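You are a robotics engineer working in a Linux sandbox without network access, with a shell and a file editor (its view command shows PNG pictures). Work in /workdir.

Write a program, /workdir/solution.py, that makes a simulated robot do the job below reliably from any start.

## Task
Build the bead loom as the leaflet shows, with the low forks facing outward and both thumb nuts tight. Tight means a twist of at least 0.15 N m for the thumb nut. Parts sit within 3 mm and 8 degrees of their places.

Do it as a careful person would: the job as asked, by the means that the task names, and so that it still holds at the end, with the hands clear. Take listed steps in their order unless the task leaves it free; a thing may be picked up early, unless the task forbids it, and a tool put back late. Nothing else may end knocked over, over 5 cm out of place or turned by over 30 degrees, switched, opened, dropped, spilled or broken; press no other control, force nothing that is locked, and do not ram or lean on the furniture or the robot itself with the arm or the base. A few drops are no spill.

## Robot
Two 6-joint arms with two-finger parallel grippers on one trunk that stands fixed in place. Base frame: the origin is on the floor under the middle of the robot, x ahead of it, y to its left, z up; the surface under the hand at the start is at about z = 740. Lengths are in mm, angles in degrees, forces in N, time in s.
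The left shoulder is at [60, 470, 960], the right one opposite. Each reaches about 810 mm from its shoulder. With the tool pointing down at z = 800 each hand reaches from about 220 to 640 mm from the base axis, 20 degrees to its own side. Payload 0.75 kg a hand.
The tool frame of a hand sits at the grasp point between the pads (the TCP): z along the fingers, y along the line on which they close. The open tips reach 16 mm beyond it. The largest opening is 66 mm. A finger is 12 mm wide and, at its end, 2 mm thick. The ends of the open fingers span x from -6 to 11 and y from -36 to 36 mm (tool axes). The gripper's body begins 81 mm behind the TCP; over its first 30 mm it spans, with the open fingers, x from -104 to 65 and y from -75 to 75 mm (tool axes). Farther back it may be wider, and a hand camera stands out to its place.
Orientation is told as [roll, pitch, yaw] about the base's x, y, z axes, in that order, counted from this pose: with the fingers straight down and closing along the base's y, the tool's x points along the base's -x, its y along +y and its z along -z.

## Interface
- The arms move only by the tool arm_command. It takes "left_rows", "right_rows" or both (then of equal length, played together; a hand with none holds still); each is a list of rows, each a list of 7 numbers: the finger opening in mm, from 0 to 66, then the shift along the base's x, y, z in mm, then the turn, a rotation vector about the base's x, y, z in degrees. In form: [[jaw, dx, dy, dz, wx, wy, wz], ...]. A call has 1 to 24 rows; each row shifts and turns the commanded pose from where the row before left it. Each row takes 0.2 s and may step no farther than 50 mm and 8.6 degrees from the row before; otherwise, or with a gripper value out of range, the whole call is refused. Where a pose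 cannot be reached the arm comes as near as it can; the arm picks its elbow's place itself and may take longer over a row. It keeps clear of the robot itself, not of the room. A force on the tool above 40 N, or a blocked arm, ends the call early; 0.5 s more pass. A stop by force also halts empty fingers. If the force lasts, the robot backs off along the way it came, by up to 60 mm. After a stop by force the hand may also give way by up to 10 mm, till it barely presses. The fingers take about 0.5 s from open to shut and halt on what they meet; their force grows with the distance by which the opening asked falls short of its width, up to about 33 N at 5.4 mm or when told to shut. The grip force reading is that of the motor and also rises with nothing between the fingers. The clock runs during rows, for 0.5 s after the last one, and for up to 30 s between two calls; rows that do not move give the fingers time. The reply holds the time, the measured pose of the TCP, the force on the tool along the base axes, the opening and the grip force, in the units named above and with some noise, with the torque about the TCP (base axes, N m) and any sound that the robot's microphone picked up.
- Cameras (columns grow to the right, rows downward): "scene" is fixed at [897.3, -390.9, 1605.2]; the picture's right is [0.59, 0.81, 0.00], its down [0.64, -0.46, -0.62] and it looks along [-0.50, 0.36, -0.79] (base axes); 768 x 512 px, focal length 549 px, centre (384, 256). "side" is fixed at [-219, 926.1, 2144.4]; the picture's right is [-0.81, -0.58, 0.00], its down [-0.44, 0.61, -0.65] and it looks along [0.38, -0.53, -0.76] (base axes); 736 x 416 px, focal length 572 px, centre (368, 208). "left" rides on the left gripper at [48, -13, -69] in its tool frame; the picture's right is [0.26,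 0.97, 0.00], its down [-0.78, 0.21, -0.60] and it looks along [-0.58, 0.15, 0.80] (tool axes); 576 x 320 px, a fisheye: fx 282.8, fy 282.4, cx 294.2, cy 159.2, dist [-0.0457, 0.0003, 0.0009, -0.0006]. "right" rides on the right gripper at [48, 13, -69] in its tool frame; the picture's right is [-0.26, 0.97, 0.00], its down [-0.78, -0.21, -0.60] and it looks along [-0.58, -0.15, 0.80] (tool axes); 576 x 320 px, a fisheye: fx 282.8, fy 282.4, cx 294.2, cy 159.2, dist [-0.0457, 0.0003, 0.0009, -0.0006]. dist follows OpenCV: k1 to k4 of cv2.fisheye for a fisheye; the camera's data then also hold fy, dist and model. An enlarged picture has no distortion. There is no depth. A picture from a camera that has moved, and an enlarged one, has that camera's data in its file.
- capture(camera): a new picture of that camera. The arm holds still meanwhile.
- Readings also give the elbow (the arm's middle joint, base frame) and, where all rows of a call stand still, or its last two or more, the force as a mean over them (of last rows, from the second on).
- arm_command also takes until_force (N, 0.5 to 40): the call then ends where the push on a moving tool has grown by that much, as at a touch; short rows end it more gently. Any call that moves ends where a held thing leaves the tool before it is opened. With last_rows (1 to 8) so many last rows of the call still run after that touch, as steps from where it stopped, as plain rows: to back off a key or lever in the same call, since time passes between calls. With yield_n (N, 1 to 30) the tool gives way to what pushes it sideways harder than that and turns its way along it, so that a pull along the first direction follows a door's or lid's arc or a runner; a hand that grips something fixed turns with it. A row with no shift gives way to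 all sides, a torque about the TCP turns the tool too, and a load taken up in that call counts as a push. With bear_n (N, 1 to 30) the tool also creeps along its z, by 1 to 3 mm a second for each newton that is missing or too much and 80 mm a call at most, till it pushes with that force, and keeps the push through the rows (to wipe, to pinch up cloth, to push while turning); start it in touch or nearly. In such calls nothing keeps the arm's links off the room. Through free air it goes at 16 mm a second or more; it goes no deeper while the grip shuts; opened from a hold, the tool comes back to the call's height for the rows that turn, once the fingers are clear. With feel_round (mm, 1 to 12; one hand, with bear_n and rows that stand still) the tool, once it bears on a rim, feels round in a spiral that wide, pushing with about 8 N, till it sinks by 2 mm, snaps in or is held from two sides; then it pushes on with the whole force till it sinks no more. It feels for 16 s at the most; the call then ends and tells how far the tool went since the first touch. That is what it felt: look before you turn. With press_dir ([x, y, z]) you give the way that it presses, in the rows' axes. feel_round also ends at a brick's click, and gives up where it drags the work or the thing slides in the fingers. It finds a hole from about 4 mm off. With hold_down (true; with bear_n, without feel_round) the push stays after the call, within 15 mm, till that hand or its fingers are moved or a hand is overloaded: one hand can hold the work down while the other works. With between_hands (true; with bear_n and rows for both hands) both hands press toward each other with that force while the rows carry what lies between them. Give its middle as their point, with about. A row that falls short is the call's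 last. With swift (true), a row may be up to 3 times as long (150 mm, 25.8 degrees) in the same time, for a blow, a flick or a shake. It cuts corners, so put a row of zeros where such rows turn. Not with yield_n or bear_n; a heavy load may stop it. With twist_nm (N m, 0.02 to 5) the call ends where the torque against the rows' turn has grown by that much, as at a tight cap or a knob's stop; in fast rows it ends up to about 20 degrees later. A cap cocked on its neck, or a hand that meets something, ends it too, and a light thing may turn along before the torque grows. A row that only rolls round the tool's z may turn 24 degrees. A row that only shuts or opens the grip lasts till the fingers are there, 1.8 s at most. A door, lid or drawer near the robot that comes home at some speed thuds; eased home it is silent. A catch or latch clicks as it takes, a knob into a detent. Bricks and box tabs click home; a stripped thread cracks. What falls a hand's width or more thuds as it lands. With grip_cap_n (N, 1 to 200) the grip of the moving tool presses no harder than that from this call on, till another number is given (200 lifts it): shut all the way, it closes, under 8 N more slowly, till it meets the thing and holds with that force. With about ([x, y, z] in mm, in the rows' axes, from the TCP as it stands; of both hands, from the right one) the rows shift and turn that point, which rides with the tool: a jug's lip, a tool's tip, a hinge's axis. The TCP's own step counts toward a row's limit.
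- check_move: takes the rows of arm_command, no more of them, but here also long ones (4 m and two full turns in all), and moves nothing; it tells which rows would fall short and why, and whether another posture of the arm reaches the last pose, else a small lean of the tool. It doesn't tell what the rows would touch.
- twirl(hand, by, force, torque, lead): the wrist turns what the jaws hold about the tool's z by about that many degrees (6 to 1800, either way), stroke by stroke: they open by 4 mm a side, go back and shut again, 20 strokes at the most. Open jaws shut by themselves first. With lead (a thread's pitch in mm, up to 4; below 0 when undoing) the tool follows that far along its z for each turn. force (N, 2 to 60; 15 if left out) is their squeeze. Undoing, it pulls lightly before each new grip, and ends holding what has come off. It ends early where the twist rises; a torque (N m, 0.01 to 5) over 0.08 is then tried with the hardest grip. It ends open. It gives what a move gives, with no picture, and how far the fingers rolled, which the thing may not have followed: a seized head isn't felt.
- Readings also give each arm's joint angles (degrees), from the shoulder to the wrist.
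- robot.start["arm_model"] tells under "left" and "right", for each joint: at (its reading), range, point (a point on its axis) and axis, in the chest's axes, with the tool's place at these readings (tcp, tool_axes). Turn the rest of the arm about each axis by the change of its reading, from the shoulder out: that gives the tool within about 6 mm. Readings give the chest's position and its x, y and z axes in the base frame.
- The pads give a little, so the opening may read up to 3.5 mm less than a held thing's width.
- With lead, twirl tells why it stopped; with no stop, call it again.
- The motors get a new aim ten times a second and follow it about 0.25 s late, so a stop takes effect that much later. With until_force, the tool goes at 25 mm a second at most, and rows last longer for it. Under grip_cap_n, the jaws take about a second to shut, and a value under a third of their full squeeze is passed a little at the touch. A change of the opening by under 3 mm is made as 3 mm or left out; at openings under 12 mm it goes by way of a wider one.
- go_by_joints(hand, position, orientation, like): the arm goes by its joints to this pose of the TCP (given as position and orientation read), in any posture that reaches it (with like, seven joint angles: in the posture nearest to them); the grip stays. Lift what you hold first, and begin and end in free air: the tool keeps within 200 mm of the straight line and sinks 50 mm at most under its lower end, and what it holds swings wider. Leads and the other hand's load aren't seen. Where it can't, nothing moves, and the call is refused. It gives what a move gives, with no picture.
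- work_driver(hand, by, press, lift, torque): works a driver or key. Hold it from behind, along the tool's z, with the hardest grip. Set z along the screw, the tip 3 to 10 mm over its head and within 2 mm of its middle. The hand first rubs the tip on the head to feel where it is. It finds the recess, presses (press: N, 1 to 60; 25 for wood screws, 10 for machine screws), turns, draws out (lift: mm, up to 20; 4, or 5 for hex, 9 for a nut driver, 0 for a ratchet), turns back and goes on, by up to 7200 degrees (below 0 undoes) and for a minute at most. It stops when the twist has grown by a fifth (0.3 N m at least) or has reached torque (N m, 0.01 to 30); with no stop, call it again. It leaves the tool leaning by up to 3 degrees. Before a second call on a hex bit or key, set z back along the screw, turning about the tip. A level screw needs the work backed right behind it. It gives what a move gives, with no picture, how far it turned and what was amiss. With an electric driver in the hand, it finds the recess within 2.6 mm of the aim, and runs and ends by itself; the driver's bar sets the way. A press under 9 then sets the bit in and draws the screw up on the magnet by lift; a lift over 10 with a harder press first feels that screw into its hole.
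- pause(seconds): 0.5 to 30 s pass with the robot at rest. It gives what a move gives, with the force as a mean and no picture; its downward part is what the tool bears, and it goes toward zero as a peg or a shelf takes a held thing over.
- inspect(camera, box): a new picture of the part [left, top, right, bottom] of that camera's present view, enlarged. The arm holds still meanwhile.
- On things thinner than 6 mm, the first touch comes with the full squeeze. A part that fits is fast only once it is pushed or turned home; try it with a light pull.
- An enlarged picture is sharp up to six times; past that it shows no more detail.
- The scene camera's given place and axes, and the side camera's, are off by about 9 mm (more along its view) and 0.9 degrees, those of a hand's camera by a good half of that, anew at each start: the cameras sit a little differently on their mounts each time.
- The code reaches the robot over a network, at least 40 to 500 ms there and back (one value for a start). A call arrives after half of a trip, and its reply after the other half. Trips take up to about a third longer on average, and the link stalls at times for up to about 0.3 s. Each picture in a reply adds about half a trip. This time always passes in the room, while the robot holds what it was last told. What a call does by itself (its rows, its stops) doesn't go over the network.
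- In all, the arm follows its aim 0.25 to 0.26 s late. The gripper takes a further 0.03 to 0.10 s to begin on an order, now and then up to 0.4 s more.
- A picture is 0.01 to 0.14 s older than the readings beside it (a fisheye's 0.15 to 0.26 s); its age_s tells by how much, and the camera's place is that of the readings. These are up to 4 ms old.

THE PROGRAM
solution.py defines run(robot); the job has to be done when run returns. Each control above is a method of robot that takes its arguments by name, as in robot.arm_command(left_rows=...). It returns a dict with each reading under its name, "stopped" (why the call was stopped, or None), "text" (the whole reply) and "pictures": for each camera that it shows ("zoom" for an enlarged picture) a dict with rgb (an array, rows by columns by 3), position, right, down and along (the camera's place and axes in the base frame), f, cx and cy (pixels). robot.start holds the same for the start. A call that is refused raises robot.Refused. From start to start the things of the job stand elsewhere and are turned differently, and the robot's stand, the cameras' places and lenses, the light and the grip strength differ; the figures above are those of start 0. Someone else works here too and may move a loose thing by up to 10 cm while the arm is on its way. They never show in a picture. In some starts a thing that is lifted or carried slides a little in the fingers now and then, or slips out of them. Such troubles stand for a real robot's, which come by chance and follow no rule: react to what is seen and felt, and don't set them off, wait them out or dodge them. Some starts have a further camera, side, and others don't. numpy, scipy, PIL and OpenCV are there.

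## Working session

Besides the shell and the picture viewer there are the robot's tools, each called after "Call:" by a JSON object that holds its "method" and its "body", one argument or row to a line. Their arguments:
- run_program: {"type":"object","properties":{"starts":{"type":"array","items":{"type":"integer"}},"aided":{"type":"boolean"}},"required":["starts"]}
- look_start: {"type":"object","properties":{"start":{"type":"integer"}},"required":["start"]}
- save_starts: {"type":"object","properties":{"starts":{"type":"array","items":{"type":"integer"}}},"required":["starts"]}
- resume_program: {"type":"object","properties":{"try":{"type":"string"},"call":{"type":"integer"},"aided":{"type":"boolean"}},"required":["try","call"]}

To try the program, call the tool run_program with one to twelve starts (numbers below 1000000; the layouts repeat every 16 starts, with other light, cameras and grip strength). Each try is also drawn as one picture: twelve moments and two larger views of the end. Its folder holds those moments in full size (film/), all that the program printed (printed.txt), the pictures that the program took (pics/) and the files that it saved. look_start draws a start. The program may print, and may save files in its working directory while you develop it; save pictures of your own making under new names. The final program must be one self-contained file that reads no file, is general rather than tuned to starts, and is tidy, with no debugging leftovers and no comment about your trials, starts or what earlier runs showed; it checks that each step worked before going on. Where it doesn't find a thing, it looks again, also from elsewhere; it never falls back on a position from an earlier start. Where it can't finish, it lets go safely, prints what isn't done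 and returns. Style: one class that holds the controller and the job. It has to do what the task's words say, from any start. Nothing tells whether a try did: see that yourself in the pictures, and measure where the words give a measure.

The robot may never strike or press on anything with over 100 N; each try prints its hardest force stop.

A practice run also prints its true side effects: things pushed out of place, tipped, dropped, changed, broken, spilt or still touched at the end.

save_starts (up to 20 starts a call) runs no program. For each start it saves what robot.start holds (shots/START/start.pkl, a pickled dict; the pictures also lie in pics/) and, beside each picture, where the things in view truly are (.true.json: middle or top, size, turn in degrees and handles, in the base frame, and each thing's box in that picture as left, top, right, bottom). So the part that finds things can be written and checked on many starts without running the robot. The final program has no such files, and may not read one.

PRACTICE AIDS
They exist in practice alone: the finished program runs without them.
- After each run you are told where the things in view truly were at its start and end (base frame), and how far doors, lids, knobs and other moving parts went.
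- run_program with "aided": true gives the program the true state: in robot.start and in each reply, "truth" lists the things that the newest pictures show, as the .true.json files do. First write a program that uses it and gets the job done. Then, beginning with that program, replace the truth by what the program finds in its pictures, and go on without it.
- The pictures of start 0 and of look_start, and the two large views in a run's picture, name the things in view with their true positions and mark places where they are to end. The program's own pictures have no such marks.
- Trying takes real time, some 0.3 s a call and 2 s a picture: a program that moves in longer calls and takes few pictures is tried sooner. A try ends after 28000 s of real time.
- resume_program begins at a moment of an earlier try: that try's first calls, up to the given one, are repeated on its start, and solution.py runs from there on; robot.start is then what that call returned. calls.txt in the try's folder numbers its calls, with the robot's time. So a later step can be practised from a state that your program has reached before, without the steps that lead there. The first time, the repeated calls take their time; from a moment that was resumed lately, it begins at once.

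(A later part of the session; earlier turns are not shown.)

```bash
cd /workdir; cat src/f_class* src/g_choose*
```

```text
# --------------------------------------------------------------------------- the robot at its job

WIDE_LENS = [60, 0, 516, 320]
JOINT_PLAY = np.array([0.3, 0.7, 0.4, 0.05, 0.05, 0.25])
JOINT_STIFFNESS = np.array([1.3, 3.5, 4.0, 1.3, 2.5, 0.15])
SLACK = spread(0.5, 0.5, 0.5, 0.12, 0.12, 0.12)
MODEL_ERROR = spread(0.12, 0.12, 0.12, 0.1, 0.1, 0.1)
SOCKETED = spread(0.3, 0.3, 0.2, 1, 0.5, 1)
NOTCHED = spread(0.8, 1.5, 0.5, 0.3, 0.1, 0.7)
SEATED, STANDING = spread(0.7, 0.7, 0.7, 1, 1, 1), spread(2.5, 2.5, 0.15, 0.2, 0.2, 3)
ROW_SHIFT, ROW_TURN, ROW_ROLL, ROWS = 42.0, 8.0, 23.0, 24
STROKE, LEAD_IN, PITCH = 270.0, 4.8, 1.0
WORK_AREA = ((190, 760), (-570, 570))
BEYOND_DOUBT = 0.15
MOST_SETBACKS = 14
TIGHT, FIRM_TWIST = 0.15, 0.2


class Setback(Exception):
    """A step did not work out, and left it in doubt where these things are."""

    def __init__(self, reason, *things):
        super().__init__(reason)
        self.things = things


def read_pose(reading, name):
    roll, pitch, yaw = reading[name + "_orientation"]
    return frame(reading[name + "_position"], about_z(yaw) @ about_y(pitch) @ about_x(roll) @ TOOL_DOWN)


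class LoomBuilder:
    """Keeps one Gaussian belief about arms, cameras and parts, moves the arms by it, and builds the loom."""

    def __init__(self, robot):
        self.robot = robot
        self.mean, self.doubt = np.zeros(0), np.zeros((0, 0))
        self.kinds = kinds()
        self.things = []
        self.arms = [self.new_arm(name) for name in ("left", "right")]
        self.cameras = [Record(name=name, picture=picture, slot=self.unknown(spread(8, 8, 10, 0.8, 0.8, 0.8)))
                        for name, picture in robot.start["pictures"].items() if name in ("scene", "side")]
        self.base = self.new_thing("base", "base")
        self.block = self.new_thing("block", "parts block")
        self.cradle = self.new_thing("cradle", "bar cradle")
        self.spools = {colour: self.new_thing("spool", colour + " spool", colour) for colour in STUDS}
        self.nuts = [self.new_thing("nut", "thumb nut") for _ in STUDS]
        self.cup = self.new_thing("cup", "bead cup")
        self.uprights = [self.new_thing("upright", "upright") for _ in SOCKETS]
        self.rollers = [self.new_thing("roller", "warp roller") for _ in range(2)]
        self.bars = [self.new_thing("bar", "spring bar") for _ in range(2)]
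        for upright, socket in zip(self.uprights, SOCKETS):
            self.put(upright, flat(*socket, BLOCK), SOCKETED, self.block)
        for shaft, (x, z) in zip(self.rollers + self.bars, NOTCHES):
            self.put(shaft, flat(x, 0, z), NOTCHED, self.cradle)
        self.steps = leaflet_steps()
        self.front, self.back, self.far_views = None, 650.0, []
        self.doubted, self.failed_goals, self.vain_pulls = (), [], 0

    # ----------------------------------------------------------------------- belief

    def unknown(self, doubt):
        """Adds six unknowns to the belief and gives their indices."""
        slot = np.arange(6) + len(self.mean)
        self.mean, self.doubt = np.r_[self.mean, np.zeros(6)], np.pad(self.doubt, (0, 6))
        self.loosen(slot, doubt)
        return slot

    def loosen(self, slot, doubt, memory=1.0):
        """Adds doubt to six unknowns, of whose past value only the given share is kept."""
        self.mean[slot] *= memory
        self.doubt[slot] *= memory
        self.doubt[:, slot] *= memory
        self.doubt[np.ix_(slot, slot)] += doubt

    def new_arm(self, name):
        start = self.robot.start
        arm = arm_geometry(name, start)
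        arm.zeros = self.unknown(spread(1.0, 0.9, 1.1, 3.5, 2.5, 3.0))
        arm.mount = self.unknown(spread(5, 5, 5, 0.3, 0.3, 0.3))
        arm.eye = self.unknown(spread(5, 5, 7, 0.6, 0.6, 0.6))
        arm.slack = self.unknown(SLACK)
        self.note_arm(arm, start)
        arm.aim = joint_angles(arm, frame(arm.read[:3, 3] + UP * 6, TOOL_DOWN))
        arm.centre, arm.sag, arm.looked = arm.aim - arm.q, 0.0, arm.q
        arm.lens, arm.tips, arm.gauged, arm.calibrated = None, [], False, False
        arm.jaw, arm.held, arm.width, arm.free, arm.adrift = 66.0, None, 0.0, None, False
        return arm

    def new_thing(self, sort, name, colour=None):
        thing = Record(name=name, sort=sort, colour=colour, kind=self.kinds[sort], slot=self.unknown(np.eye(6)), rest=None,
                       last=None, parent=None, holder=None, done=False, twist=0.0)
        self.things.append(thing)
        return thing

    def put(self, thing, rest, doubt, parent=None, holder=None):
        """Believes anew that the thing rests at this pose: on the table, on a parent or in a hand."""
        if thing.holder:
            thing.holder.held = None
        if holder:
            holder.held = thing
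        thing.rest, thing.leeway, thing.parent, thing.holder = rest, doubt, parent, holder
        self.loosen(thing.slot, doubt, 0.0)

    def tool(self, arm, q=None, mean=None):
        """Where the tool truly is when the joints read q."""
        mean = self.mean if mean is None else mean
        pose = tool_pose(arm, (arm.q if q is None else q) + mean[arm.zeros])
        return nudged(self.mounting(arm, mean) @ pose, mean[arm.slack])

    @staticmethod
    def mounting(arm, mean):
        return nudged(frame(arm.shoulder), mean[arm.mount]) @ frame(-arm.shoulder)

    def readings_for(self, arm, pose):
        """What the joints read when the tool truly is at the pose."""
        bare = inverse(self.mounting(arm, self.mean)) @ nudged(pose, -self.mean[arm.slack])
        return joint_angles(arm, bare) - self.mean[arm.zeros]

    def pose(self, thing, mean=None):
        own = self.own_pose(thing, mean)
        if thing.holder:
            return self.tool(thing.holder, None, mean) @ own
        return self.pose(thing.parent, mean) @ own if thing.parent else own

    def own_pose(self, thing, mean=None):
        """The pose of a thing in the frame of the hand that holds it or of the parent that bears it."""
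        return nudged(thing.rest, (self.mean if mean is None else mean)[thing.slot])

    def family(self, thing):
        """The parts that the thing's sockets or notches hold in place, and the shape that they make with it."""
        parts = [other for other in self.things if other.parent is thing and other.rest is not None
                 and (thing is not self.base or other.done and other.sort == "upright")]
        if not parts:
            return parts, thing.kind.shape
        return parts, assembly([(thing.kind.shape, np.eye(4))] + [(part.kind.shape, self.own_pose(part)) for part in parts])

    def known(self, spared=()):
        return [thing for thing in self.things if thing.rest is not None and not any(thing is other for other in spared)
                and (not thing.parent or thing.parent.rest is not None)]

    # ----------------------------------------------------------------------- looking

    def look(self, arm):
        """A view from a hand's camera."""
        view = view_of(self.robot.inspect(camera=arm.name, box=WIDE_LENS)["pictures"]["zoom"])
        if arm.lens is None:
            arm.lens = inverse(arm.read) @ view.pose
        memory = math.exp(-length(arm.q - arm.looked) / 40)
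        self.loosen(arm.slack, SLACK * (1 - memory ** 2), memory)
        arm.looked = arm.q
        view.arm, view.q, view.limbs = arm, arm.q, self.limbs(arm)
        if not arm.gauged and arm.opening > 64:
            self.see_fingers(view)
        return view

    def look_from(self, camera, corners):
        """An enlarged view from a fixed camera that takes in these points, or None if it sees none of them."""
        whole = view_of(camera.picture)
        pixels = project(whole, corners).clip(0, whole.image.shape[1::-1]).astype(int)
        if np.ptp(pixels, axis=0).min() < 30:
            return None
        view = view_of(self.robot.inspect(camera=camera.name, box=np.r_[pixels.min(0), pixels.max(0)].tolist())["pictures"]["zoom"])
        view.arm, view.camera, view.given, view.limbs = None, camera, view.pose, self.limbs(None)
        return view

    def viewpoint(self, view, mean):
        if view.arm:
            return self.tool(view.arm, view.q, mean) @ nudged(view.arm.lens, mean[view.arm.eye])
        return nudged(view.given, mean[view.camera.slot])

    def limbs(self, looking):
        """The solids of both hands, and of the arms but the one that looks."""
        solids, corners = [], np.array(list(itertools.product((-32, 32), repeat=3)))
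        for arm in self.arms:
            solids += placed(hand_solids(round(arm.opening)), self.tool(arm))
            if arm is not looking:
                elbow, wrist, _ = skeleton(arm, arm.q)
                solids += [hull(np.vstack([corners + a, corners + b])) for a, b in ((arm.shoulder, elbow), (elbow, wrist))]
        return solids

    def blockers(self, view, spared):
        """The solids that may hide something from the view: the arms and all things but the spared ones."""
        return view.limbs + [solid for thing in self.known(spared) for solid in placed(thing.kind.shape.solids, self.pose(thing))]

    def sight(self, view, shape, where, blockers, leeway=MODEL_ERROR):
        """Fits a shape whose pose is where(mean) to the view, without changing the belief."""
        view.pose = self.viewpoint(view, self.mean)
        expected = where(self.mean)
        slopes = np.zeros((6, len(self.mean)))
        for index in range(0, len(self.mean), 6):
            for offset, step in enumerate([None] + list(np.eye(6))):
                mean = self.mean.copy()
                mean[index:index + 6] += 0.01 * (np.arange(1, 7) ** 0.5 if step is None else step)
                twist = twist_between(expected, view.pose @ inverse(self.viewpoint(view, mean)) @ where(mean)) / 0.01
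                if step is not None:
                    slopes[:, index + offset - 1] = twist
                elif abs(twist).max() < 1e-4:
                    break
        doubt = slopes @ self.doubt @ slopes.T + leeway
        fit = locate(view, shape, expected, doubt, blockers)
        fit.doubt, fit.slopes, fit.twist = doubt, slopes, twist_between(expected, fit.pose)
        fit.surprise = math.sqrt(fit.twist @ np.linalg.solve(doubt, fit.twist))
        return fit

    def learn(self, fit):
        gain = self.doubt @ fit.slopes.T @ np.linalg.inv(fit.doubt)
        settled = np.linalg.inv(np.linalg.inv(fit.doubt) + fit.weight)
        self.mean = self.mean + gain @ fit.twist
        self.doubt = self.doubt - gain @ (fit.doubt - settled) @ gain.T

    def observe(self, view, thing, least=0.0, strict=False):
        """Measures a thing in a view; tells whether it was seen where it is believed, with at least this proof.

        If strict, a thing that is in plain view but not there is a setback."""
        parts, shape = self.family(thing)
        fit = self.sight(view, shape, lambda mean: self.pose(thing, mean), self.blockers(view, [thing, *parts]))
        if strict and fit.count > 100 and fit.score < 0.7 * thing.kind.sure:
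            raise Setback(f"the {thing.name} has moved", thing)
        if fit.count < 20 or fit.score < thing.kind.sure or proof(fit) < least:
            return False
        self.learn(fit)
        return True

    def expect(self, view, thing):
        """Measures a thing that has to be in the view, after the parent that bears it."""
        unseen = [thing.parent] if thing.parent and not self.observe(view, thing.parent) else []
        if not self.observe(view, thing):
            raise Setback(f"the {thing.name} is not seen where it should be", *unseen, thing)

    def see_fingers(self, view):
        """Learns from the open fingers' edges how the camera sits on the hand, once three views agree on it."""
        arm = view.arm
        fit = self.sight(view, finger_shape(arm.opening), lambda mean: self.tool(arm, None, mean), [])
        if fit.score > 0.8:
            arm.tips.append(carry(inverse(view.pose) @ fit.pose, (3, 0, 16)))
            if sum(length(tip - arm.tips[-1]) < 0.6 for tip in arm.tips) >= 3:
                self.learn(fit)
                arm.gauged = True

    # ----------------------------------------------------------------------- moving

    @staticmethod
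    def note_arm(arm, reading):
        arm.read = read_pose(reading, arm.name)
        arm.q, arm.opening = joint_angles(arm, arm.read), reading[arm.name + "_width"]
        arm.force, arm.twist = np.array(reading[arm.name + "_force"]), -arm.read[:3, 2] @ reading[arm.name + "_moment"]
        arm.joints = list(reading[arm.name + "_joint angles"])

    def note(self, reading):
        for arm in self.arms:
            self.note_arm(arm, reading)

    def play(self, arm, aims, rest=0, keep=1.0, **options):
        """Moves the arm's aim through these joint angles; tells whether it ran to the end.

        Of what is known about the joints' sag, which a load would falsify, the given share is kept."""
        rows = []
        for start, end in zip([arm.aim] + list(aims), aims):
            count, excess = 1, 2.0
            turn = ROW_TURN if abs(end - start)[:5].max() > 1e-9 else ROW_ROLL
            while excess > 1:
                poses = [tool_pose(arm, q) for q in np.linspace(start, end, count + 1)]
                steps = np.array([twist_between(a, b) for a, b in zip(poses, poses[1:])])
                excess = max(np.linalg.norm(steps[:, :3], axis=1).max() / ROW_SHIFT,
                             np.linalg.norm(steps[:, 3:], axis=1).max() / turn)
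                count = math.ceil(count * excess)
            rows += steps.tolist()
        rows = [[float(arm.jaw)] + row for row in rows + [[0.0] * 6] * rest]
        before = arm.q
        for first in range(0, len(rows), ROWS):
            reading = self.robot.arm_command(**{arm.name + "_rows": rows[first:first + ROWS]}, **options)
            self.note(reading)
            if reading["stopped"] or "out of reach" in reading["text"]:
                for either in self.arms:
                    either.adrift = True
                self.take_aim(arm)
                return False
        if len(aims):
            arm.aim = aims[-1]
        lag, moved = arm.aim - arm.q, arm.q - before
        if moved[1] > 0.35 and arm.force[2] < 8:
            arm.sag = lag[1]
        centre = np.where(abs(moved) > 0.15, lag - np.sign(moved) * JOINT_PLAY,
                          np.clip(arm.centre, lag - JOINT_PLAY, lag + JOINT_PLAY))
        if arm.force[2] < 12:
            arm.centre = centre + keep * (arm.centre - centre)
        return True

    def take_aim(self, arm):
        """A call that ends early leaves the commanded poses unknown; this sets one to hold its arm where it is."""
        arm.aim = arm.q + arm.centre
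        pose = tool_pose(arm, arm.aim)
        axes = pose[:3, :3] @ TOOL_DOWN
        angles = [heading(axes[2, :0:-1]), -math.asin(axes[2, 0]) / RADIAN, heading(axes[:2, 0])]
        try:
            self.note(self.robot.go_by_joints(hand=arm.name, position=pose[:3, 3].tolist(), orientation=angles, like=arm.joints))
< truncated lines 300-375 >
...t):
        """Shift of a point of the tool, and turn of the tool, per degree of each joint."""
        slopes = jacobian(arm, arm.q)
        slopes[:3] += np.cross(slopes[3:].T * RADIAN, self.tool(arm)[:3, :3] @ point).T
        return slopes

    def wrist_change(self, arm, point, move):
        """The turns of the wrist's joints, which have the least play, that move a point of the tool by x, y and yaw."""
        return np.r_[0, 0, 0, np.linalg.solve(self.point_slopes(arm, point)[[0, 1, 5], 3:], move)]

    def astray(self, arm, goal, point):
        """The x, y and yaw that would bring a point of the tool right over its goal."""
        tool = self.tool(arm)
        return np.r_[(carry(goal, point) - carry(tool, point))[:2], twist_between(tool, goal)[5]]

    def sink(self, arm, goal, point, step, gain=0.6):
        """Lowers the tool by a step while the wrist keeps a point of it over its goal.

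        Tells whether the tool has come to bear on something."""
        slopes, height = self.point_slopes(arm, point), self.miss(arm, goal, point)[1]
        change = np.linalg.solve(slopes, [0, 0, -step, 0, 0, 0])
        change += gain * self.wrist_change(arm, point, self.astray(arm, goal, point))
        if step >= 1:
            change[1] += max(arm.sag - (arm.aim - arm.q)[1] - 0.25, 0)
        centre = arm.centre
        shake = [arm.aim + change + (0, 0, 0, 0, 0, 2.5)] if step < 1 else []
        self.nudge(arm, shake + [arm.aim + change], keep=0.4)
        sunk = height - self.miss(arm, goal, point)[1]
        if sunk > 0.6 * step + 0.3 or not arm.free:
            force = np.clip(arm.force[2], 0, arm.free.force + 2 if arm.free else 8)
            arm.free = Record(force=force, lag=arm.aim - arm.q, owed=0.0)
        elif step:
            arm.centre = centre
            arm.free.owed += step - sunk
        return arm.force[2] > (4 if sunk < 0.6 and arm.free.owed > 8 else arm.free.force + 8)

    def miss(self, arm, goal, point):
        """How far a point of the tool lies beside and above its goal."""
        offset = carry(self.tool(arm), point) - carry(goal, point)
        return length(offset[:2]), offset[2]

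    def settle(self, arm, goal, point, height, tolerance):
        """Comes down to this height above the goal with the point right over it, or until the hand touches."""
        patience = 5
        for _ in range(20):
            beside, above = self.miss(arm, goal, point)
            left = above - height
            if left < 0.8:
                patience -= 1
                if beside < tolerance or patience < 0:
                    break
            if (left > 22 or beside > 5) and arm.force[2] < 8:
                self.steer(arm, shifted(goal, UP * (height + max(left / 2.5, 9))))
            elif self.sink(arm, goal, point, np.clip(left - 0.5, 0, np.clip(0.45 * left, 2, 10))):
                self.unload(arm)
                break
        beside, above = self.miss(arm, goal, point)
        if beside > 2.5 or above > height + 3.5:
            self.failed_goals.append(goal)
            raise Setback("the hand did not come to rest at its goal")

    def lower(self, arm, goal, point, mouth):
        """Lowers the tool until it is at its goal or bears lightly on something, and gives the height that is left."""
        above = self.miss(arm, goal, point)[1]
        for _ in range(30):
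            step = 2.5 if above > mouth - 5 else np.clip(above - 3, 2.5, 8)
            bearing = self.sink(arm, goal, point, step, 0.5 if above > mouth - 1.5 else 0.0)
            above = self.miss(arm, goal, point)[1]
            if bearing or above < -0.5 or (above < 1.5 and arm.free.owed > 3):
                break
        return above

    def unload(self, arm):
        """Takes back what the aim has gone on since the hand last sank freely."""
        self.nudge(arm, [arm.q + arm.free.lag])
        arm.free.owed = 0.0

    def ease(self, arm):
        """Takes the aim back to where the hand has got, so that it no longer pulls or presses."""
        self.nudge(arm, [arm.q + arm.centre])

    def stir(self, arm, goal, point, radius):
        """Leads a point of the tool round a small level circle about its goal, so that a part that bears on a rim drops in."""
        astray = self.astray(arm, goal, point)
        circle = [about_z(heading(astray) + angle)[:, 0] * radius for angle in range(0, 405, 45)] + [np.zeros(3)]
        self.nudge(arm, [arm.aim + self.wrist_change(arm, point, astray + offset) for offset in circle])

    def rise(self, arm, height, rest=0):
        start = self.tool(arm)
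        self.steer(arm, shifted(start, UP * min(5, height / 2)))
        self.steer(arm, shifted(start, UP * height * 0.4), shifted(start, UP * height), rest=rest)

    # ----------------------------------------------------------------------- choosing grips

    def room_cost(self, arm, pose, opening, obstacles):
        """What the lack of room costs when the hand comes down to a pose and goes up again, and what failures near it add."""
        cost = sum(4 * math.exp(-(length(twist_between(pose, failed)) / 16) ** 2) for failed in self.failed_goals)
        for lift in (0, 10, 25, 50):
            room = self.clearance(arm, shifted(pose, UP * lift), opening, obstacles)
            if room < 3:
                return np.inf
            cost += max(10 - room, 0) ** 2 / 100 + max(6 - room, 0) ** 2 / 10
        return cost

    def best_turn(self, arm, thing, place, hold, rough, obstacles):
        """The full cost of a grip on the thing at a place, and the turn of the thing onto itself that makes it least."""
        best, obstacles = (np.inf, None), obstacles + [(place, thing.kind)]
        for index in np.argsort(rough):
            if rough[index] >= best[0]:
                break
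            turn = thing.kind.turns[index]
            cost = rough[index] + self.room_cost(arm, place @ turn @ hold.pose, min(hold.width + 16, 66), obstacles)
            if cost < best[0]:
                best = cost, turn
        return best

    def berth(self, parent, pose, toll=0.0, seat=None):
        """A place for a part, on the table or on a parent."""
        return Record(parent=parent, pose=pose, place=self.pose(parent) @ pose if parent else pose, toll=toll, seat=seat)

    def free_berths(self, thing, rests, keep_off=None):
        """Places on the table and on the base, within reach of either arm or both, where the thing may rest like this."""
        size = thing.kind.size if len(rests) == 1 else max(thing.kind.size, thing.kind.shape.radius)
        spots = [self.berth(None, flat(x, y, TABLE)) for x in np.arange(self.front + size + 10, self.back - 90, 25)
                 for y in range(-450, 451, 25)]
        spots = [spot for spot in spots if keep_off is None or gaps(keep_off, spot.place[None, :3, 3]).min() > 65]
        spots += [self.berth(self.base, flat(x, y, PLATE)) for x in range(-70, 71, 20) for y in range(-5, 76, 20)
                  if y + size < 105 and self.base.rest is not None]
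        places = np.array([spot.place[:3, 3] for spot in spots])
        room = np.min([distances(carry(inverse(pose), places + UP * 15), sort.shape.bulks) if sort is not self.base.kind else
                       np.where(places[:, 2] > TABLE + 1, 99, distances(carry(inverse(pose), places), sort.shape.bulks))
                       for pose, sort in self.obstacles([thing])], 0) - size
        tolls = np.where(room < 12, np.inf, np.maximum(45 - room, 0) ** 2 / 600)
        tolls += np.linalg.norm(places - self.pose(thing)[:3, 3], axis=1) / 800
        spans = [np.linalg.norm(places[:, :2] - arm.shoulder[:2], axis=1) for arm in self.arms]
        left, right = [(np.maximum(span - 500, 0) ** 2 + np.maximum(380 - span, 0) ** 2) / 4000 for span in spans]
        chosen = {index for far, count in ((left, 3), (right, 3), (left + right, 5))
                  for index in distinct(places, -tolls - far, 38, count)}
        return [self.berth(spots[index].parent, spots[index].pose @ flat(0, 0, 0, yaw) @ rest, PASS_ON + tolls[index] / 2)
                for index in sorted(chosen) for rest in rests for yaw in yaws(thing.kind, rest, 30)]

    def route(self, thing, goals, stops=()):
        """The first move on the thing's cheapest way to one of the goals, on which it may be gripped anew at the stops."""
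        arms, grips = self.arms, thing.kind.grips
        if thing.holder:
            arms, grips = [thing.holder], [Record(pose=inverse(self.own_pose(thing)), width=thing.holder.width, cost=0, lean=0)]
        berths = [self.berth(None, self.pose(thing), np.inf), *stops, *goals]
        holds, obstacles, turns = list(itertools.product(arms, grips)), self.obstacles([thing]), {}
        rough = np.hstack([grip_costs(arm, [berth.place for berth in berths], grips, thing.kind.turns) for arm in arms])
        if thing.sort == "nut" and berths[-1].seat:
            rough[-1, [hold.lean != 0 for _, hold in holds]] = np.inf
        costs, tolls = rough.min(2), np.array([berth.toll for berth in berths])
        if thing.holder:
            costs[0], turns[0, 0] = 0.0, np.eye(4)
        while True:
            path, cost = cheapest_path(costs, tolls, np.arange(len(berths)) > len(stops))
            if not path:
                return Record(cost=np.inf)
            if all(edge in turns for edge in path):
                (arm, hold), berth = holds[path[0][1]], berths[path[1][0]]
                return Record(thing=thing, arm=arm, grip=hold, start=turns[path[0]], parent=berth.parent, seat=berth.seat,
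                              pose=berth.pose @ turns[path[1]], cost=cost)
            for place, index in set(path) - set(turns):
                costs[place, index], turns[place, index] = self.best_turn(
                    holds[index][0], thing, berths[place].place, holds[index][1], rough[place, index], obstacles)

    def next_move(self, things, seat):
        """The first move on the cheapest way of one of the things to the seat."""
        goals = [self.berth(self.base, seat.pose, seat=seat)]
        for rests in (things[0].kind.rests[:1], things[0].kind.rests):
            move = min((self.route(thing, goals, self.free_berths(thing, rests)) for thing in things), key=lambda move: move.cost)
            if move.cost < np.inf:
                return move
        raise Setback(f"no grip brings the {things[0].name} to its place", *things)

    # ----------------------------------------------------------------------- choosing where the base stands

    def stand(self):
        pose = self.pose(self.base)
        return np.array([*pose[:2, 3], heading(pose[:2, 0])])

    def stand_cost(self, stands):
        """How hard the open seats are to reach, for each of these stands of the base."""
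        total = np.zeros(stands.shape[:-1])
        for seat in (seat for step in self.steps for seat in step if not seat.thing and seat.sort != "spool"):
            sort = self.kinds[seat.sort]
            if not hasattr(seat, "wrists"):
                seat.wrists = wrist_places(self.arms[0], seat.pose, sort.grips[:1 if seat.sort == "nut" else None], sort.turns)
            wrists, costs = spun(stands, seat.wrists[0]), seat.wrists[1]
            rack = {"upright": self.block, "roller": self.cradle, "bar": self.cradle}.get(seat.sort)
            efforts = [(reach_strain(arm, wrists) * (2 if seat.sort == "nut" else 1) + costs).min(-1)
                       + (PASS_ON if rack and self.pose(rack)[1, 3] * arm.side > 0 else 0) for arm in self.arms]
            total += np.minimum(*efforts)
        if any(not seat.thing for seat in self.steps[-1]):
            spots = spun(stands, rectangle(0, 35, PLATE, 70, 40, 70))[..., :2]
            total += sum(np.maximum(np.linalg.norm(spots - arm.shoulder[:2], axis=-1) - 580, 0) ** 2
                         for arm in self.arms).min(-1) / 1200
        overhang = self.front - spun(stands, rectangle(0, 0, 0, 160, 95, 40))[..., 0].min(-1)
        return total + np.maximum(overhang, 0) ** 2 / 600

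    def slides(self, start):
        """All short and long pulls at a mortise that may follow a start, each with its cost."""
        ways = np.array([about_z(angle)[:2, 0] for angle in range(0, 360, 15)])
        walls = np.vstack([carry(self.pose(rack), rectangle(0, 0, 0, 100, 62, 8)[:, :3]) for rack in (self.block, self.cradle)]
                          + [line((self.back - 30, -300, 0), (self.back - 30, 300, 0), 10)[:, :3]])
        loose = [thing for thing in self.known() if thing.kind.grips and not thing.parent and not thing.holder]
        places = np.array([self.pose(thing)[:3, 3] for thing in loose]).reshape(-1, 3)
        sizes = np.array([thing.kind.size for thing in loose])
        least_gap = min(14, gaps(start.stand, walls).min() - 0.5)
        leeway = np.minimum(sizes + 14, gaps(start.stand, places) - 0.5)
        options = []
        for arm, seat in itertools.product(self.arms, (seat for seat in self.steps[3] if not seat.thing)):
            handle = seat.pose[:3, 3]
            if length((spun(start.stand, handle[None])[0] - arm.shoulder)[:2]) > 650:
                continue
            stands = slid(start.stand, handle, ways, 24)
            span = np.linalg.norm((spun(stands, handle[None])[..., 0, :] - arm.shoulder)[..., :2], axis=-1)
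            blocked = (gaps(stands, walls).min(-1) < least_gap) | (span > 650) | (span < 270) | (stands[..., 0] < self.front + 55)
            swept = np.maximum.accumulate(gaps(stands, places) < leeway, 1) | start.swept
            effort = start.effort + 1.2 + np.arange(1, 25) * STRIDE / 150 + np.maximum.accumulate(span.clip(570) - 570, 1) / 50
            costs = effort + swept.sum(-1) * 2.0 + self.stand_cost(stands)
            for way, step in np.argwhere(~np.maximum.accumulate(blocked, 1)):
                pull = Record(arm=arm, handle=handle, track=stands[way, :step + 1], way=ways[way])
                options.append(Record(pulls=start.pulls + [pull], stand=stands[way, step], swept=swept[way, step],
                                      effort=effort[way, step], cost=costs[way, step], loose=loose))
        return options

    def slide_plans(self):
        """Sequences of up to three pulls that leave the base at a better stand, the best first."""
        here = Record(pulls=[], stand=self.stand(), swept=False, effort=0.0)
        plans, starts = [], [here]
        for _ in range(3):
            options = [option for start in starts for option in self.slides(start)]
            if not options:
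                break
            places = np.array([option.stand for option in options]) * (1, 1, 2.5)
            starts = [options[index] for index in distinct(places, [-option.cost for option in options], 35, 10)]
            plans += starts
        limit = self.stand_cost(here.stand) - 1.0 - self.vain_pulls ** 2
        return sorted((plan for plan in plans if plan.cost < limit), key=lambda plan: plan.cost)
```

```bash
cd /workdir; cat src/h_skills*
```

```text
    # ----------------------------------------------------------------------- taking and placing

    def take(self, move):
        """Looks at the thing from close by, grips it as planned and lifts it clear."""
        arm, hold, thing = move.arm, move.grip, move.thing
        planned = self.pose(thing)
        arm.jaw = 66.0
        self.travel(arm, shifted(planned @ move.start @ hold.pose, UP * 70), 1)
        self.expect(self.look(arm), thing)
        place = self.pose(thing) @ move.start
        goal = place @ hold.pose
        arm.jaw = min(hold.width + 16, 66.0)
        self.steer(arm, shifted(goal, UP * 45), shifted(goal, UP * 20))
        self.settle(arm, goal, np.array([0, 0, 10.0]), 0, 1.3)
        self.set_jaw(arm, 0)
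        if abs(arm.opening + 1.0 - hold.width) > 3.5:
            self.failed_goals.append(goal)
            self.set_jaw(arm, hold.width + 16)
            raise Setback(f"the grip on the {thing.name} missed", thing)
        rest = inverse(self.tool(arm)) @ place
        rest[1, 3] -= carry(rest, hold.pose[:3, 3] + hold.pose[:3, 2] * 10)[1]
        self.put(thing, rest, spread(1, 0.6, 0.8, 2, 2, 2), holder=arm)
        arm.width = arm.opening
        self.rise(arm, 45)

    def see_held(self, arm, view):
        """Measures how the held thing lies in the fingers, where it may have slid."""
        thing = arm.held
        for slide in (spread(1, 0.1, 1, 0.5, 2.5, 0.5), spread(5, 0.5, 6, 2, 10, 3)):
            self.loosen(thing.slot, slide)
            if abs(arm.opening - arm.width) < 3 and self.observe(view, thing):
                return
        raise Setback(f"the {thing.name} is not seen in the hand")

    def hover(self, arm, parent, pose, mouth):
        """Brings the held thing to just above the mouth of its place, looking at both on the way.

        Gives the tool's goal and the point of the tool at which the thing will touch first."""
        thing = arm.held

        def goal():
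            return (self.pose(parent) @ pose if parent else pose) @ inverse(self.own_pose(thing))

        self.travel(arm, shifted(goal(), UP * (mouth + 48)), 1)
        for height in (mouth + 20, mouth + 13):
            view = self.look(arm)
            if parent:
                self.expect(view, parent)
            self.see_held(arm, view)
            self.steer(arm, shifted(goal(), UP * height), rest=int(height > mouth + 15))
        point = carry(self.own_pose(thing), (0, 0, -TENON) if thing.sort == "upright" and pose[2, 2] > 0.9 else (0, 0, 0))
        self.settle(arm, goal(), point, mouth + 2, 0.8 if mouth else 2.0)
        return goal(), point

    def insert(self, arm, goal, point, mouth):
        """Lowers the held thing, stirring it where it bears on a rim; tells whether it went all the way."""
        left, radii = self.lower(arm, goal, point, mouth), [8.0, 6.0, 4.0, 2.0]
        while left > (2.2 if mouth else 4.0):
            if not radii:
                return False
            self.stir(arm, goal, point, radii.pop())
            stuck, left = left, self.miss(arm, goal, point)[1]
            if left < stuck - 1.2:
                left = self.lower(arm, goal, point, mouth)
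        return True

    def place(self, arm, move):
        """Sets the held thing down as planned; where it stays on a rim, lifts it and aims anew."""
        mouth, pose = move.seat.depth if move.seat else 0.0, move.pose
        for _ in range(4):
            goal, point = self.hover(arm, move.parent, pose, mouth)
            if self.insert(arm, goal, point, mouth):
                return self.let_go(arm, move.parent, pose, SEATED if move.seat else STANDING)
            self.unload(arm)
            self.rise(arm, 35)
            self.loosen(self.base.slot, spread(1, 1, 0.01, 0.01, 0.01, 0.4))
        self.failed_goals.append(goal)
        raise Setback(f"the {arm.held.name} does not go in")

    def let_go(self, arm, parent, pose, doubt):
        """Opens the fingers, draws the hand up and looks where the thing has come to rest."""
        thing = arm.held
        self.unload(arm)
        self.set_jaw(arm, arm.opening + 15)
        self.put(thing, pose, doubt, parent)
        self.rise(arm, 60)
        self.set_jaw(arm, 66)
        self.expect(self.look(arm), thing)

    def carry_out(self, move):
        """Takes a thing and puts it at a seat or a free spot."""
        self.take(move)
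        if move.seat and move.thing.sort == "nut":
            self.start_nut(move.arm, move.seat)
        else:
            self.place(move.arm, move)

    # ----------------------------------------------------------------------- thumb nuts

    def stroke(self, arm, nut, angle, **options):
        """Turns the gripped nut clockwise about its own axis; tells whether the stroke ran to its end."""
        start, axis, aims = tool_pose(arm, arm.aim), frame((NUT_OFFSET, 0, 0)), []
        for turn in np.linspace(0, angle, math.ceil(angle / 7.9) + 1)[1:]:
            aims.append(joint_angles(arm, start @ axis @ flat(0, 0, 0, turn) @ inverse(axis)))
        whole = self.play(arm, aims, **options)
        if abs(arm.opening - arm.width) > 3:
            raise Setback("the thumb nut has left the fingers", nut)
        return whole

    def see_nut(self, arm, nut):
        """Looks at the nut on its stud, with which the base may have been drawn along."""
        self.loosen(self.base.slot, spread(3, 3, 0.01, 0.01, 0.01, 1))
        self.loosen(nut.slot, spread(0.1, 0.1, 1, 0.3, 0.3, 0.1))
        self.expect(self.look(arm), nut)

    def straddle(self, arm, nut, floor):
        """Brings the open fingertips to either side of the nut, at least so far above the spool; tells whether they got there."""
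        point, foot = np.array([NUT_OFFSET, 0, 16]), self.pose(nut)[:3, 3]
        goal = frame(foot, self.tool(arm)[:3, :3]) @ frame(-point)
        arm.free = None
        for count in range(18):
            beside, above = self.miss(arm, goal, point)
            if above < max(TABLE + NUT_FOOT + floor - foot[2], -3):
                self.steer(arm, shifted(goal, UP * 3.5))
                self.nudge(arm, [arm.aim + np.eye(6)[1] * (arm.sag - (arm.aim - arm.q)[1]) / 2])
            elif above < 5 + count / 10 and beside < 1.3 + count / 12:
                break
            elif self.sink(arm, goal, point, 2.0 * (above >= 5)):
                self.unload(arm)
                break
        beside, above = self.miss(arm, goal, point)
        return above < 7 and beside < 3

    def pinch_nut(self, arm):
        """Shuts the fingers; tells whether they hold the nut and nothing else."""
        self.set_jaw(arm, 0)
        arm.width = arm.opening
        return abs(arm.opening - 23) < 2.5

    def regrip(self, arm, nut):
        """Opens the fingers, turns the wrist back and grips the nut again, the tips just clear of the spool."""
        self.set_jaw(arm, 42)
        back = np.r_[arm.aim[:5], -STROKE / 2 * arm.side]
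        turn = tool_pose(arm, back)[:3, :3] - tool_pose(arm, arm.aim)[:3, :3]
        self.nudge(arm, [back, joint_angles(arm, shifted(tool_pose(arm, back), -turn[:, 0] * NUT_OFFSET))], 1)
        for floor in (1.2, 2.4, 3.2):
            self.see_nut(arm, nut)
            if self.straddle(arm, nut, floor) and self.pinch_nut(arm):
                return
            self.set_jaw(arm, 42)
        raise Setback("the grip on the thumb nut missed", nut)

    def tighten(self, arm, nut):
        """Turns the nut on until the fingers slip, again and again from the angle at which they bite on its flutes.

        Gives the twists that this took, each paired with the twist of the empty wrist."""
        twists, roll = [], np.eye(6)[5] * arm.side
        for count in range(6):
            if count and not self.pinch_nut(arm):
                break
            self.stroke(arm, nut, 14)
            loaded = arm.twist
            back = 13 if loaded > 0.29 else 5
            self.set_jaw(arm, 32)
            self.nudge(arm, [arm.aim - (back + 6) * roll, arm.aim - back * roll])
            twists.append((loaded, arm.twist))
        return twists

    def start_nut(self, arm, seat):
        """Sets the held nut on its stud and gives it the first stroke."""
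        nut = arm.held
        turn = min(nut.kind.turns, key=lambda turn: abs(STROKE / 2 + arm.side * joint_angles(
            arm, self.pose(self.base) @ seat.pose @ turn @ inverse(self.own_pose(nut)))[5]))
        start = shifted(seat.pose @ turn, UP * (seat.depth - LEAD_IN))
        goal, point = self.hover(arm, self.base, start, LEAD_IN)
        if angle_between(goal[:3, 2], -UP) > 7 or length(point[:2] - (NUT_OFFSET, 0)) > 4:
            raise Setback("the thumb nut has slid in the fingers")
        self.lower(arm, goal, point, LEAD_IN)
        in_hand = self.own_pose(nut)
        self.put(nut, start, spread(0.3, 0.3, 1, 1, 1, 1), self.base)
        for _ in range(3):
            self.stroke(arm, nut, STROKE / 3)
            if self.miss(arm, goal, point)[1] > 2:
                self.stir(arm, goal, point, 2.0)
        if self.miss(arm, goal, point)[1] > 2:
            self.put(nut, in_hand, spread(1, 1, 1, 2, 2, 2), holder=arm)
            raise Setback("the thumb nut does not go onto its stud")

    def reach_for(self, nut):
        """The arm whose fingers are round a nut on its stud; if there is none, the best one is brought there."""
        for arm in self.arms:
            if length(self.tool(arm)[:3, 3] - self.pose(nut)[:3, 3]) < 25:
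                return arm
        options = []
        for arm in self.arms:
            axes = about_z(heading(self.pose(nut)[:3, 3] - arm.shoulder) - STROKE / 2) @ TOOL_DOWN
            pose = frame(self.pose(nut)[:3, 3] + UP * 3, axes) @ frame((-NUT_OFFSET, 0, -16))
            options.append((strain(arm, pose), arm, pose))
        cost, arm, pose = min(options, key=lambda option: option[0])
        if cost == np.inf:
            raise Setback("the thumb nut on its stud is out of reach")
        arm.jaw = 42.0
        self.travel(arm, shifted(pose, UP * 40))
        self.settle(arm, pose, np.array([NUT_OFFSET, 0, 16]), 3, 1.5)
        return arm

    def run_down(self, nut):
        """Turns a nut on its stud stroke by stroke until the twist rises, then tightens it."""
        arm, twists, seated = self.reach_for(nut), [], False
        for _ in range(22):
            self.regrip(arm, nut)
            if not seated:
                seated = not self.stroke(arm, nut, STROKE, twist_nm=0.1) or arm.twist > 0.3
                nut.rest = shifted(nut.rest, -UP * np.clip(self.pose(nut)[2, 3] - TABLE - NUT_FOOT, 0, PITCH * STROKE / 360))
                continue
            twists += self.tighten(arm, nut)
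            loaded, empty = np.array(twists).T
            nut.twist = np.sort(loaded)[-3:].mean() - empty.mean()
            if nut.twist < TIGHT / 2:
                twists, seated = [], False
            elif len(twists) >= (12 if nut.twist > FIRM_TWIST else 24):
                self.set_jaw(arm, 42)
                self.rise(arm, 50)
                self.set_jaw(arm, 66)
                return self.see_nut(arm, nut)
        raise Setback("the thumb nut does not get tight", nut)

    # ----------------------------------------------------------------------- sliding the base

    def pull(self, pull):
        """Draws the base along a planned track by the shut fingertips in a mortise."""
        arm, obstacles = pull.arm, self.obstacles([self.base])
        stands = [self.stand(), *pull.track]

        def tool_at(stand, hold):
            return flat(*stand[:2], TABLE, stand[2]) @ frame(pull.handle) @ hold.pose

        def cost(hold):
            poses = [tool_at(stands[index], hold) for index in (0, len(stands) // 2, -1)]
            if trunk_distance(carry(shifted(poses[-1], np.r_[pull.way * 18, -6]), hand_points(0, arm.side))) < 0:
                return np.inf
            return hold.cost + sum(strain(arm, pose) + self.room_cost(arm, pose, 0, obstacles) for pose in poses) / 3

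        hold = min(handle_grips(), key=cost)
        if cost(hold) == np.inf:
            return False
        arm.jaw, self.vain_pulls = 66.0, self.vain_pulls + 1
        self.travel(arm, shifted(tool_at(self.stand(), hold), UP * 70), 1)
        self.expect(self.look(arm), self.base)
        self.set_jaw(arm, 0)
        goal, tip = tool_at(self.stand(), hold), np.array([2.8, 0, 16])
        self.steer(arm, shifted(goal, UP * 28))
        self.settle(arm, goal, tip, 11, 2.0)
        if self.lower(arm, goal, tip, 9) > 4:
            self.failed_goals.append(goal)
            raise Setback("the fingertips did not find the mortise", self.base)
        for first in range(0, len(pull.track), 6):
            leg = [self.stand(), *pull.track[first:first + 6]]
            arrived = self.drag(arm, [tool_at(stand, hold) for stand in leg[1:]], tip, pull.way)
            x, y, yaw = min(leg, key=lambda stand: self.miss(arm, tool_at(stand, hold), tip)[0])
            self.put(self.base, flat(x, y, TABLE, yaw), spread(12, 12, 0.3, 0.1, 0.1, 4))
            self.expect(self.look(arm), self.base)
            if not arrived or length((self.stand() - leg[-1]) * (1, 1, 2.5)) > 18:
                break
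        self.ease(arm)
        self.rise(arm, 50)
        self.loosen(self.base.slot, spread(2, 2, 0.05, 0.02, 0.02, 1))
        for thing in self.known():
            if thing.parent is self.base and not thing.done:
                self.loosen(thing.slot, STANDING * 4)
        self.set_jaw(arm, 66)
        self.expect(self.look(arm), self.base)
        gaps_left = [length((stand - stands[-1]) * (1, 1, 2.5)) for stand in (stands[0], self.stand())]
        self.vain_pulls -= gaps_left[1] < max(gaps_left[0] - 25, gaps_left[0] / 2)
        return True

    def drag(self, arm, track, tip, way):
        """Leads the loaded fingertips along a track, the aim running ahead as far as it takes.

        They may hardly press down, which would pin the base to the table. Tells whether they got to the end."""
        goal, before = track[-1], np.inf
        for _ in range(len(track) + 14):
            here, pulling = carry(self.tool(arm), tip), length(arm.force[:2])
            left = (carry(goal, tip) - here)[:2] @ way
            if left < 3 or pulling > 30:
                return left < 3
            near, slopes = track[max(len(track) - 1 - int(left / STRIDE), 0)], self.point_slopes(arm, tip)
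            give = slopes[:3].T / 1000 / RADIAN / JOINT_STIFFNESS[:, None]
            off = carry(near, tip) - here
            if before - left < 3 and pulling > 10:
                change = give @ np.r_[way * 4, 0]
            else:
                spin = wrapped(heading(near[:2, 1]) - heading(self.tool(arm)[:2, 1]))
                ahead = min(left, 12 if before < np.inf else 8)
                change = np.linalg.solve(slopes, np.r_[off[:2] / 2 + way * (ahead - off[:2] @ way / 2), 0, 0, 0, spin / 2])
            excess = arm.force[2] - 4 - 2 * max(-off[2] - 4, 0)
            change += give[:, 2] * excess if excess > 0 else np.linalg.solve(slopes, np.eye(6)[2] * np.clip(off[2] - 1, -1.5, 2))
            aim = arm.aim + change
            if abs(aim - arm.q)[:5].max() > 7.2 or trunk_distance(carry(tool_pose(arm, aim), hand_points(0, arm.side))) < -5:
                return False
            if not self.play(arm, [aim - change / 2, aim]):
                return False
            before = left
        return False

    def bring_base_near(self):
        """Slides the base, with loose parts first set out of its way, until the open seats are within easy reach."""
        for _ in range(12):
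            for plan in self.slide_plans():
                swept = [thing for thing, hit in zip(plan.loose, plan.swept) if hit]
                if swept:
                    track = np.vstack([pull.track for pull in plan.pulls])
                    move = self.route(swept[0], self.free_berths(swept[0], swept[0].kind.rests[:1], track))
                    if move.cost < np.inf:
                        self.carry_out(move)
                        break
                elif self.pull(plan.pulls[0]):
                    break
            else:
                return
```

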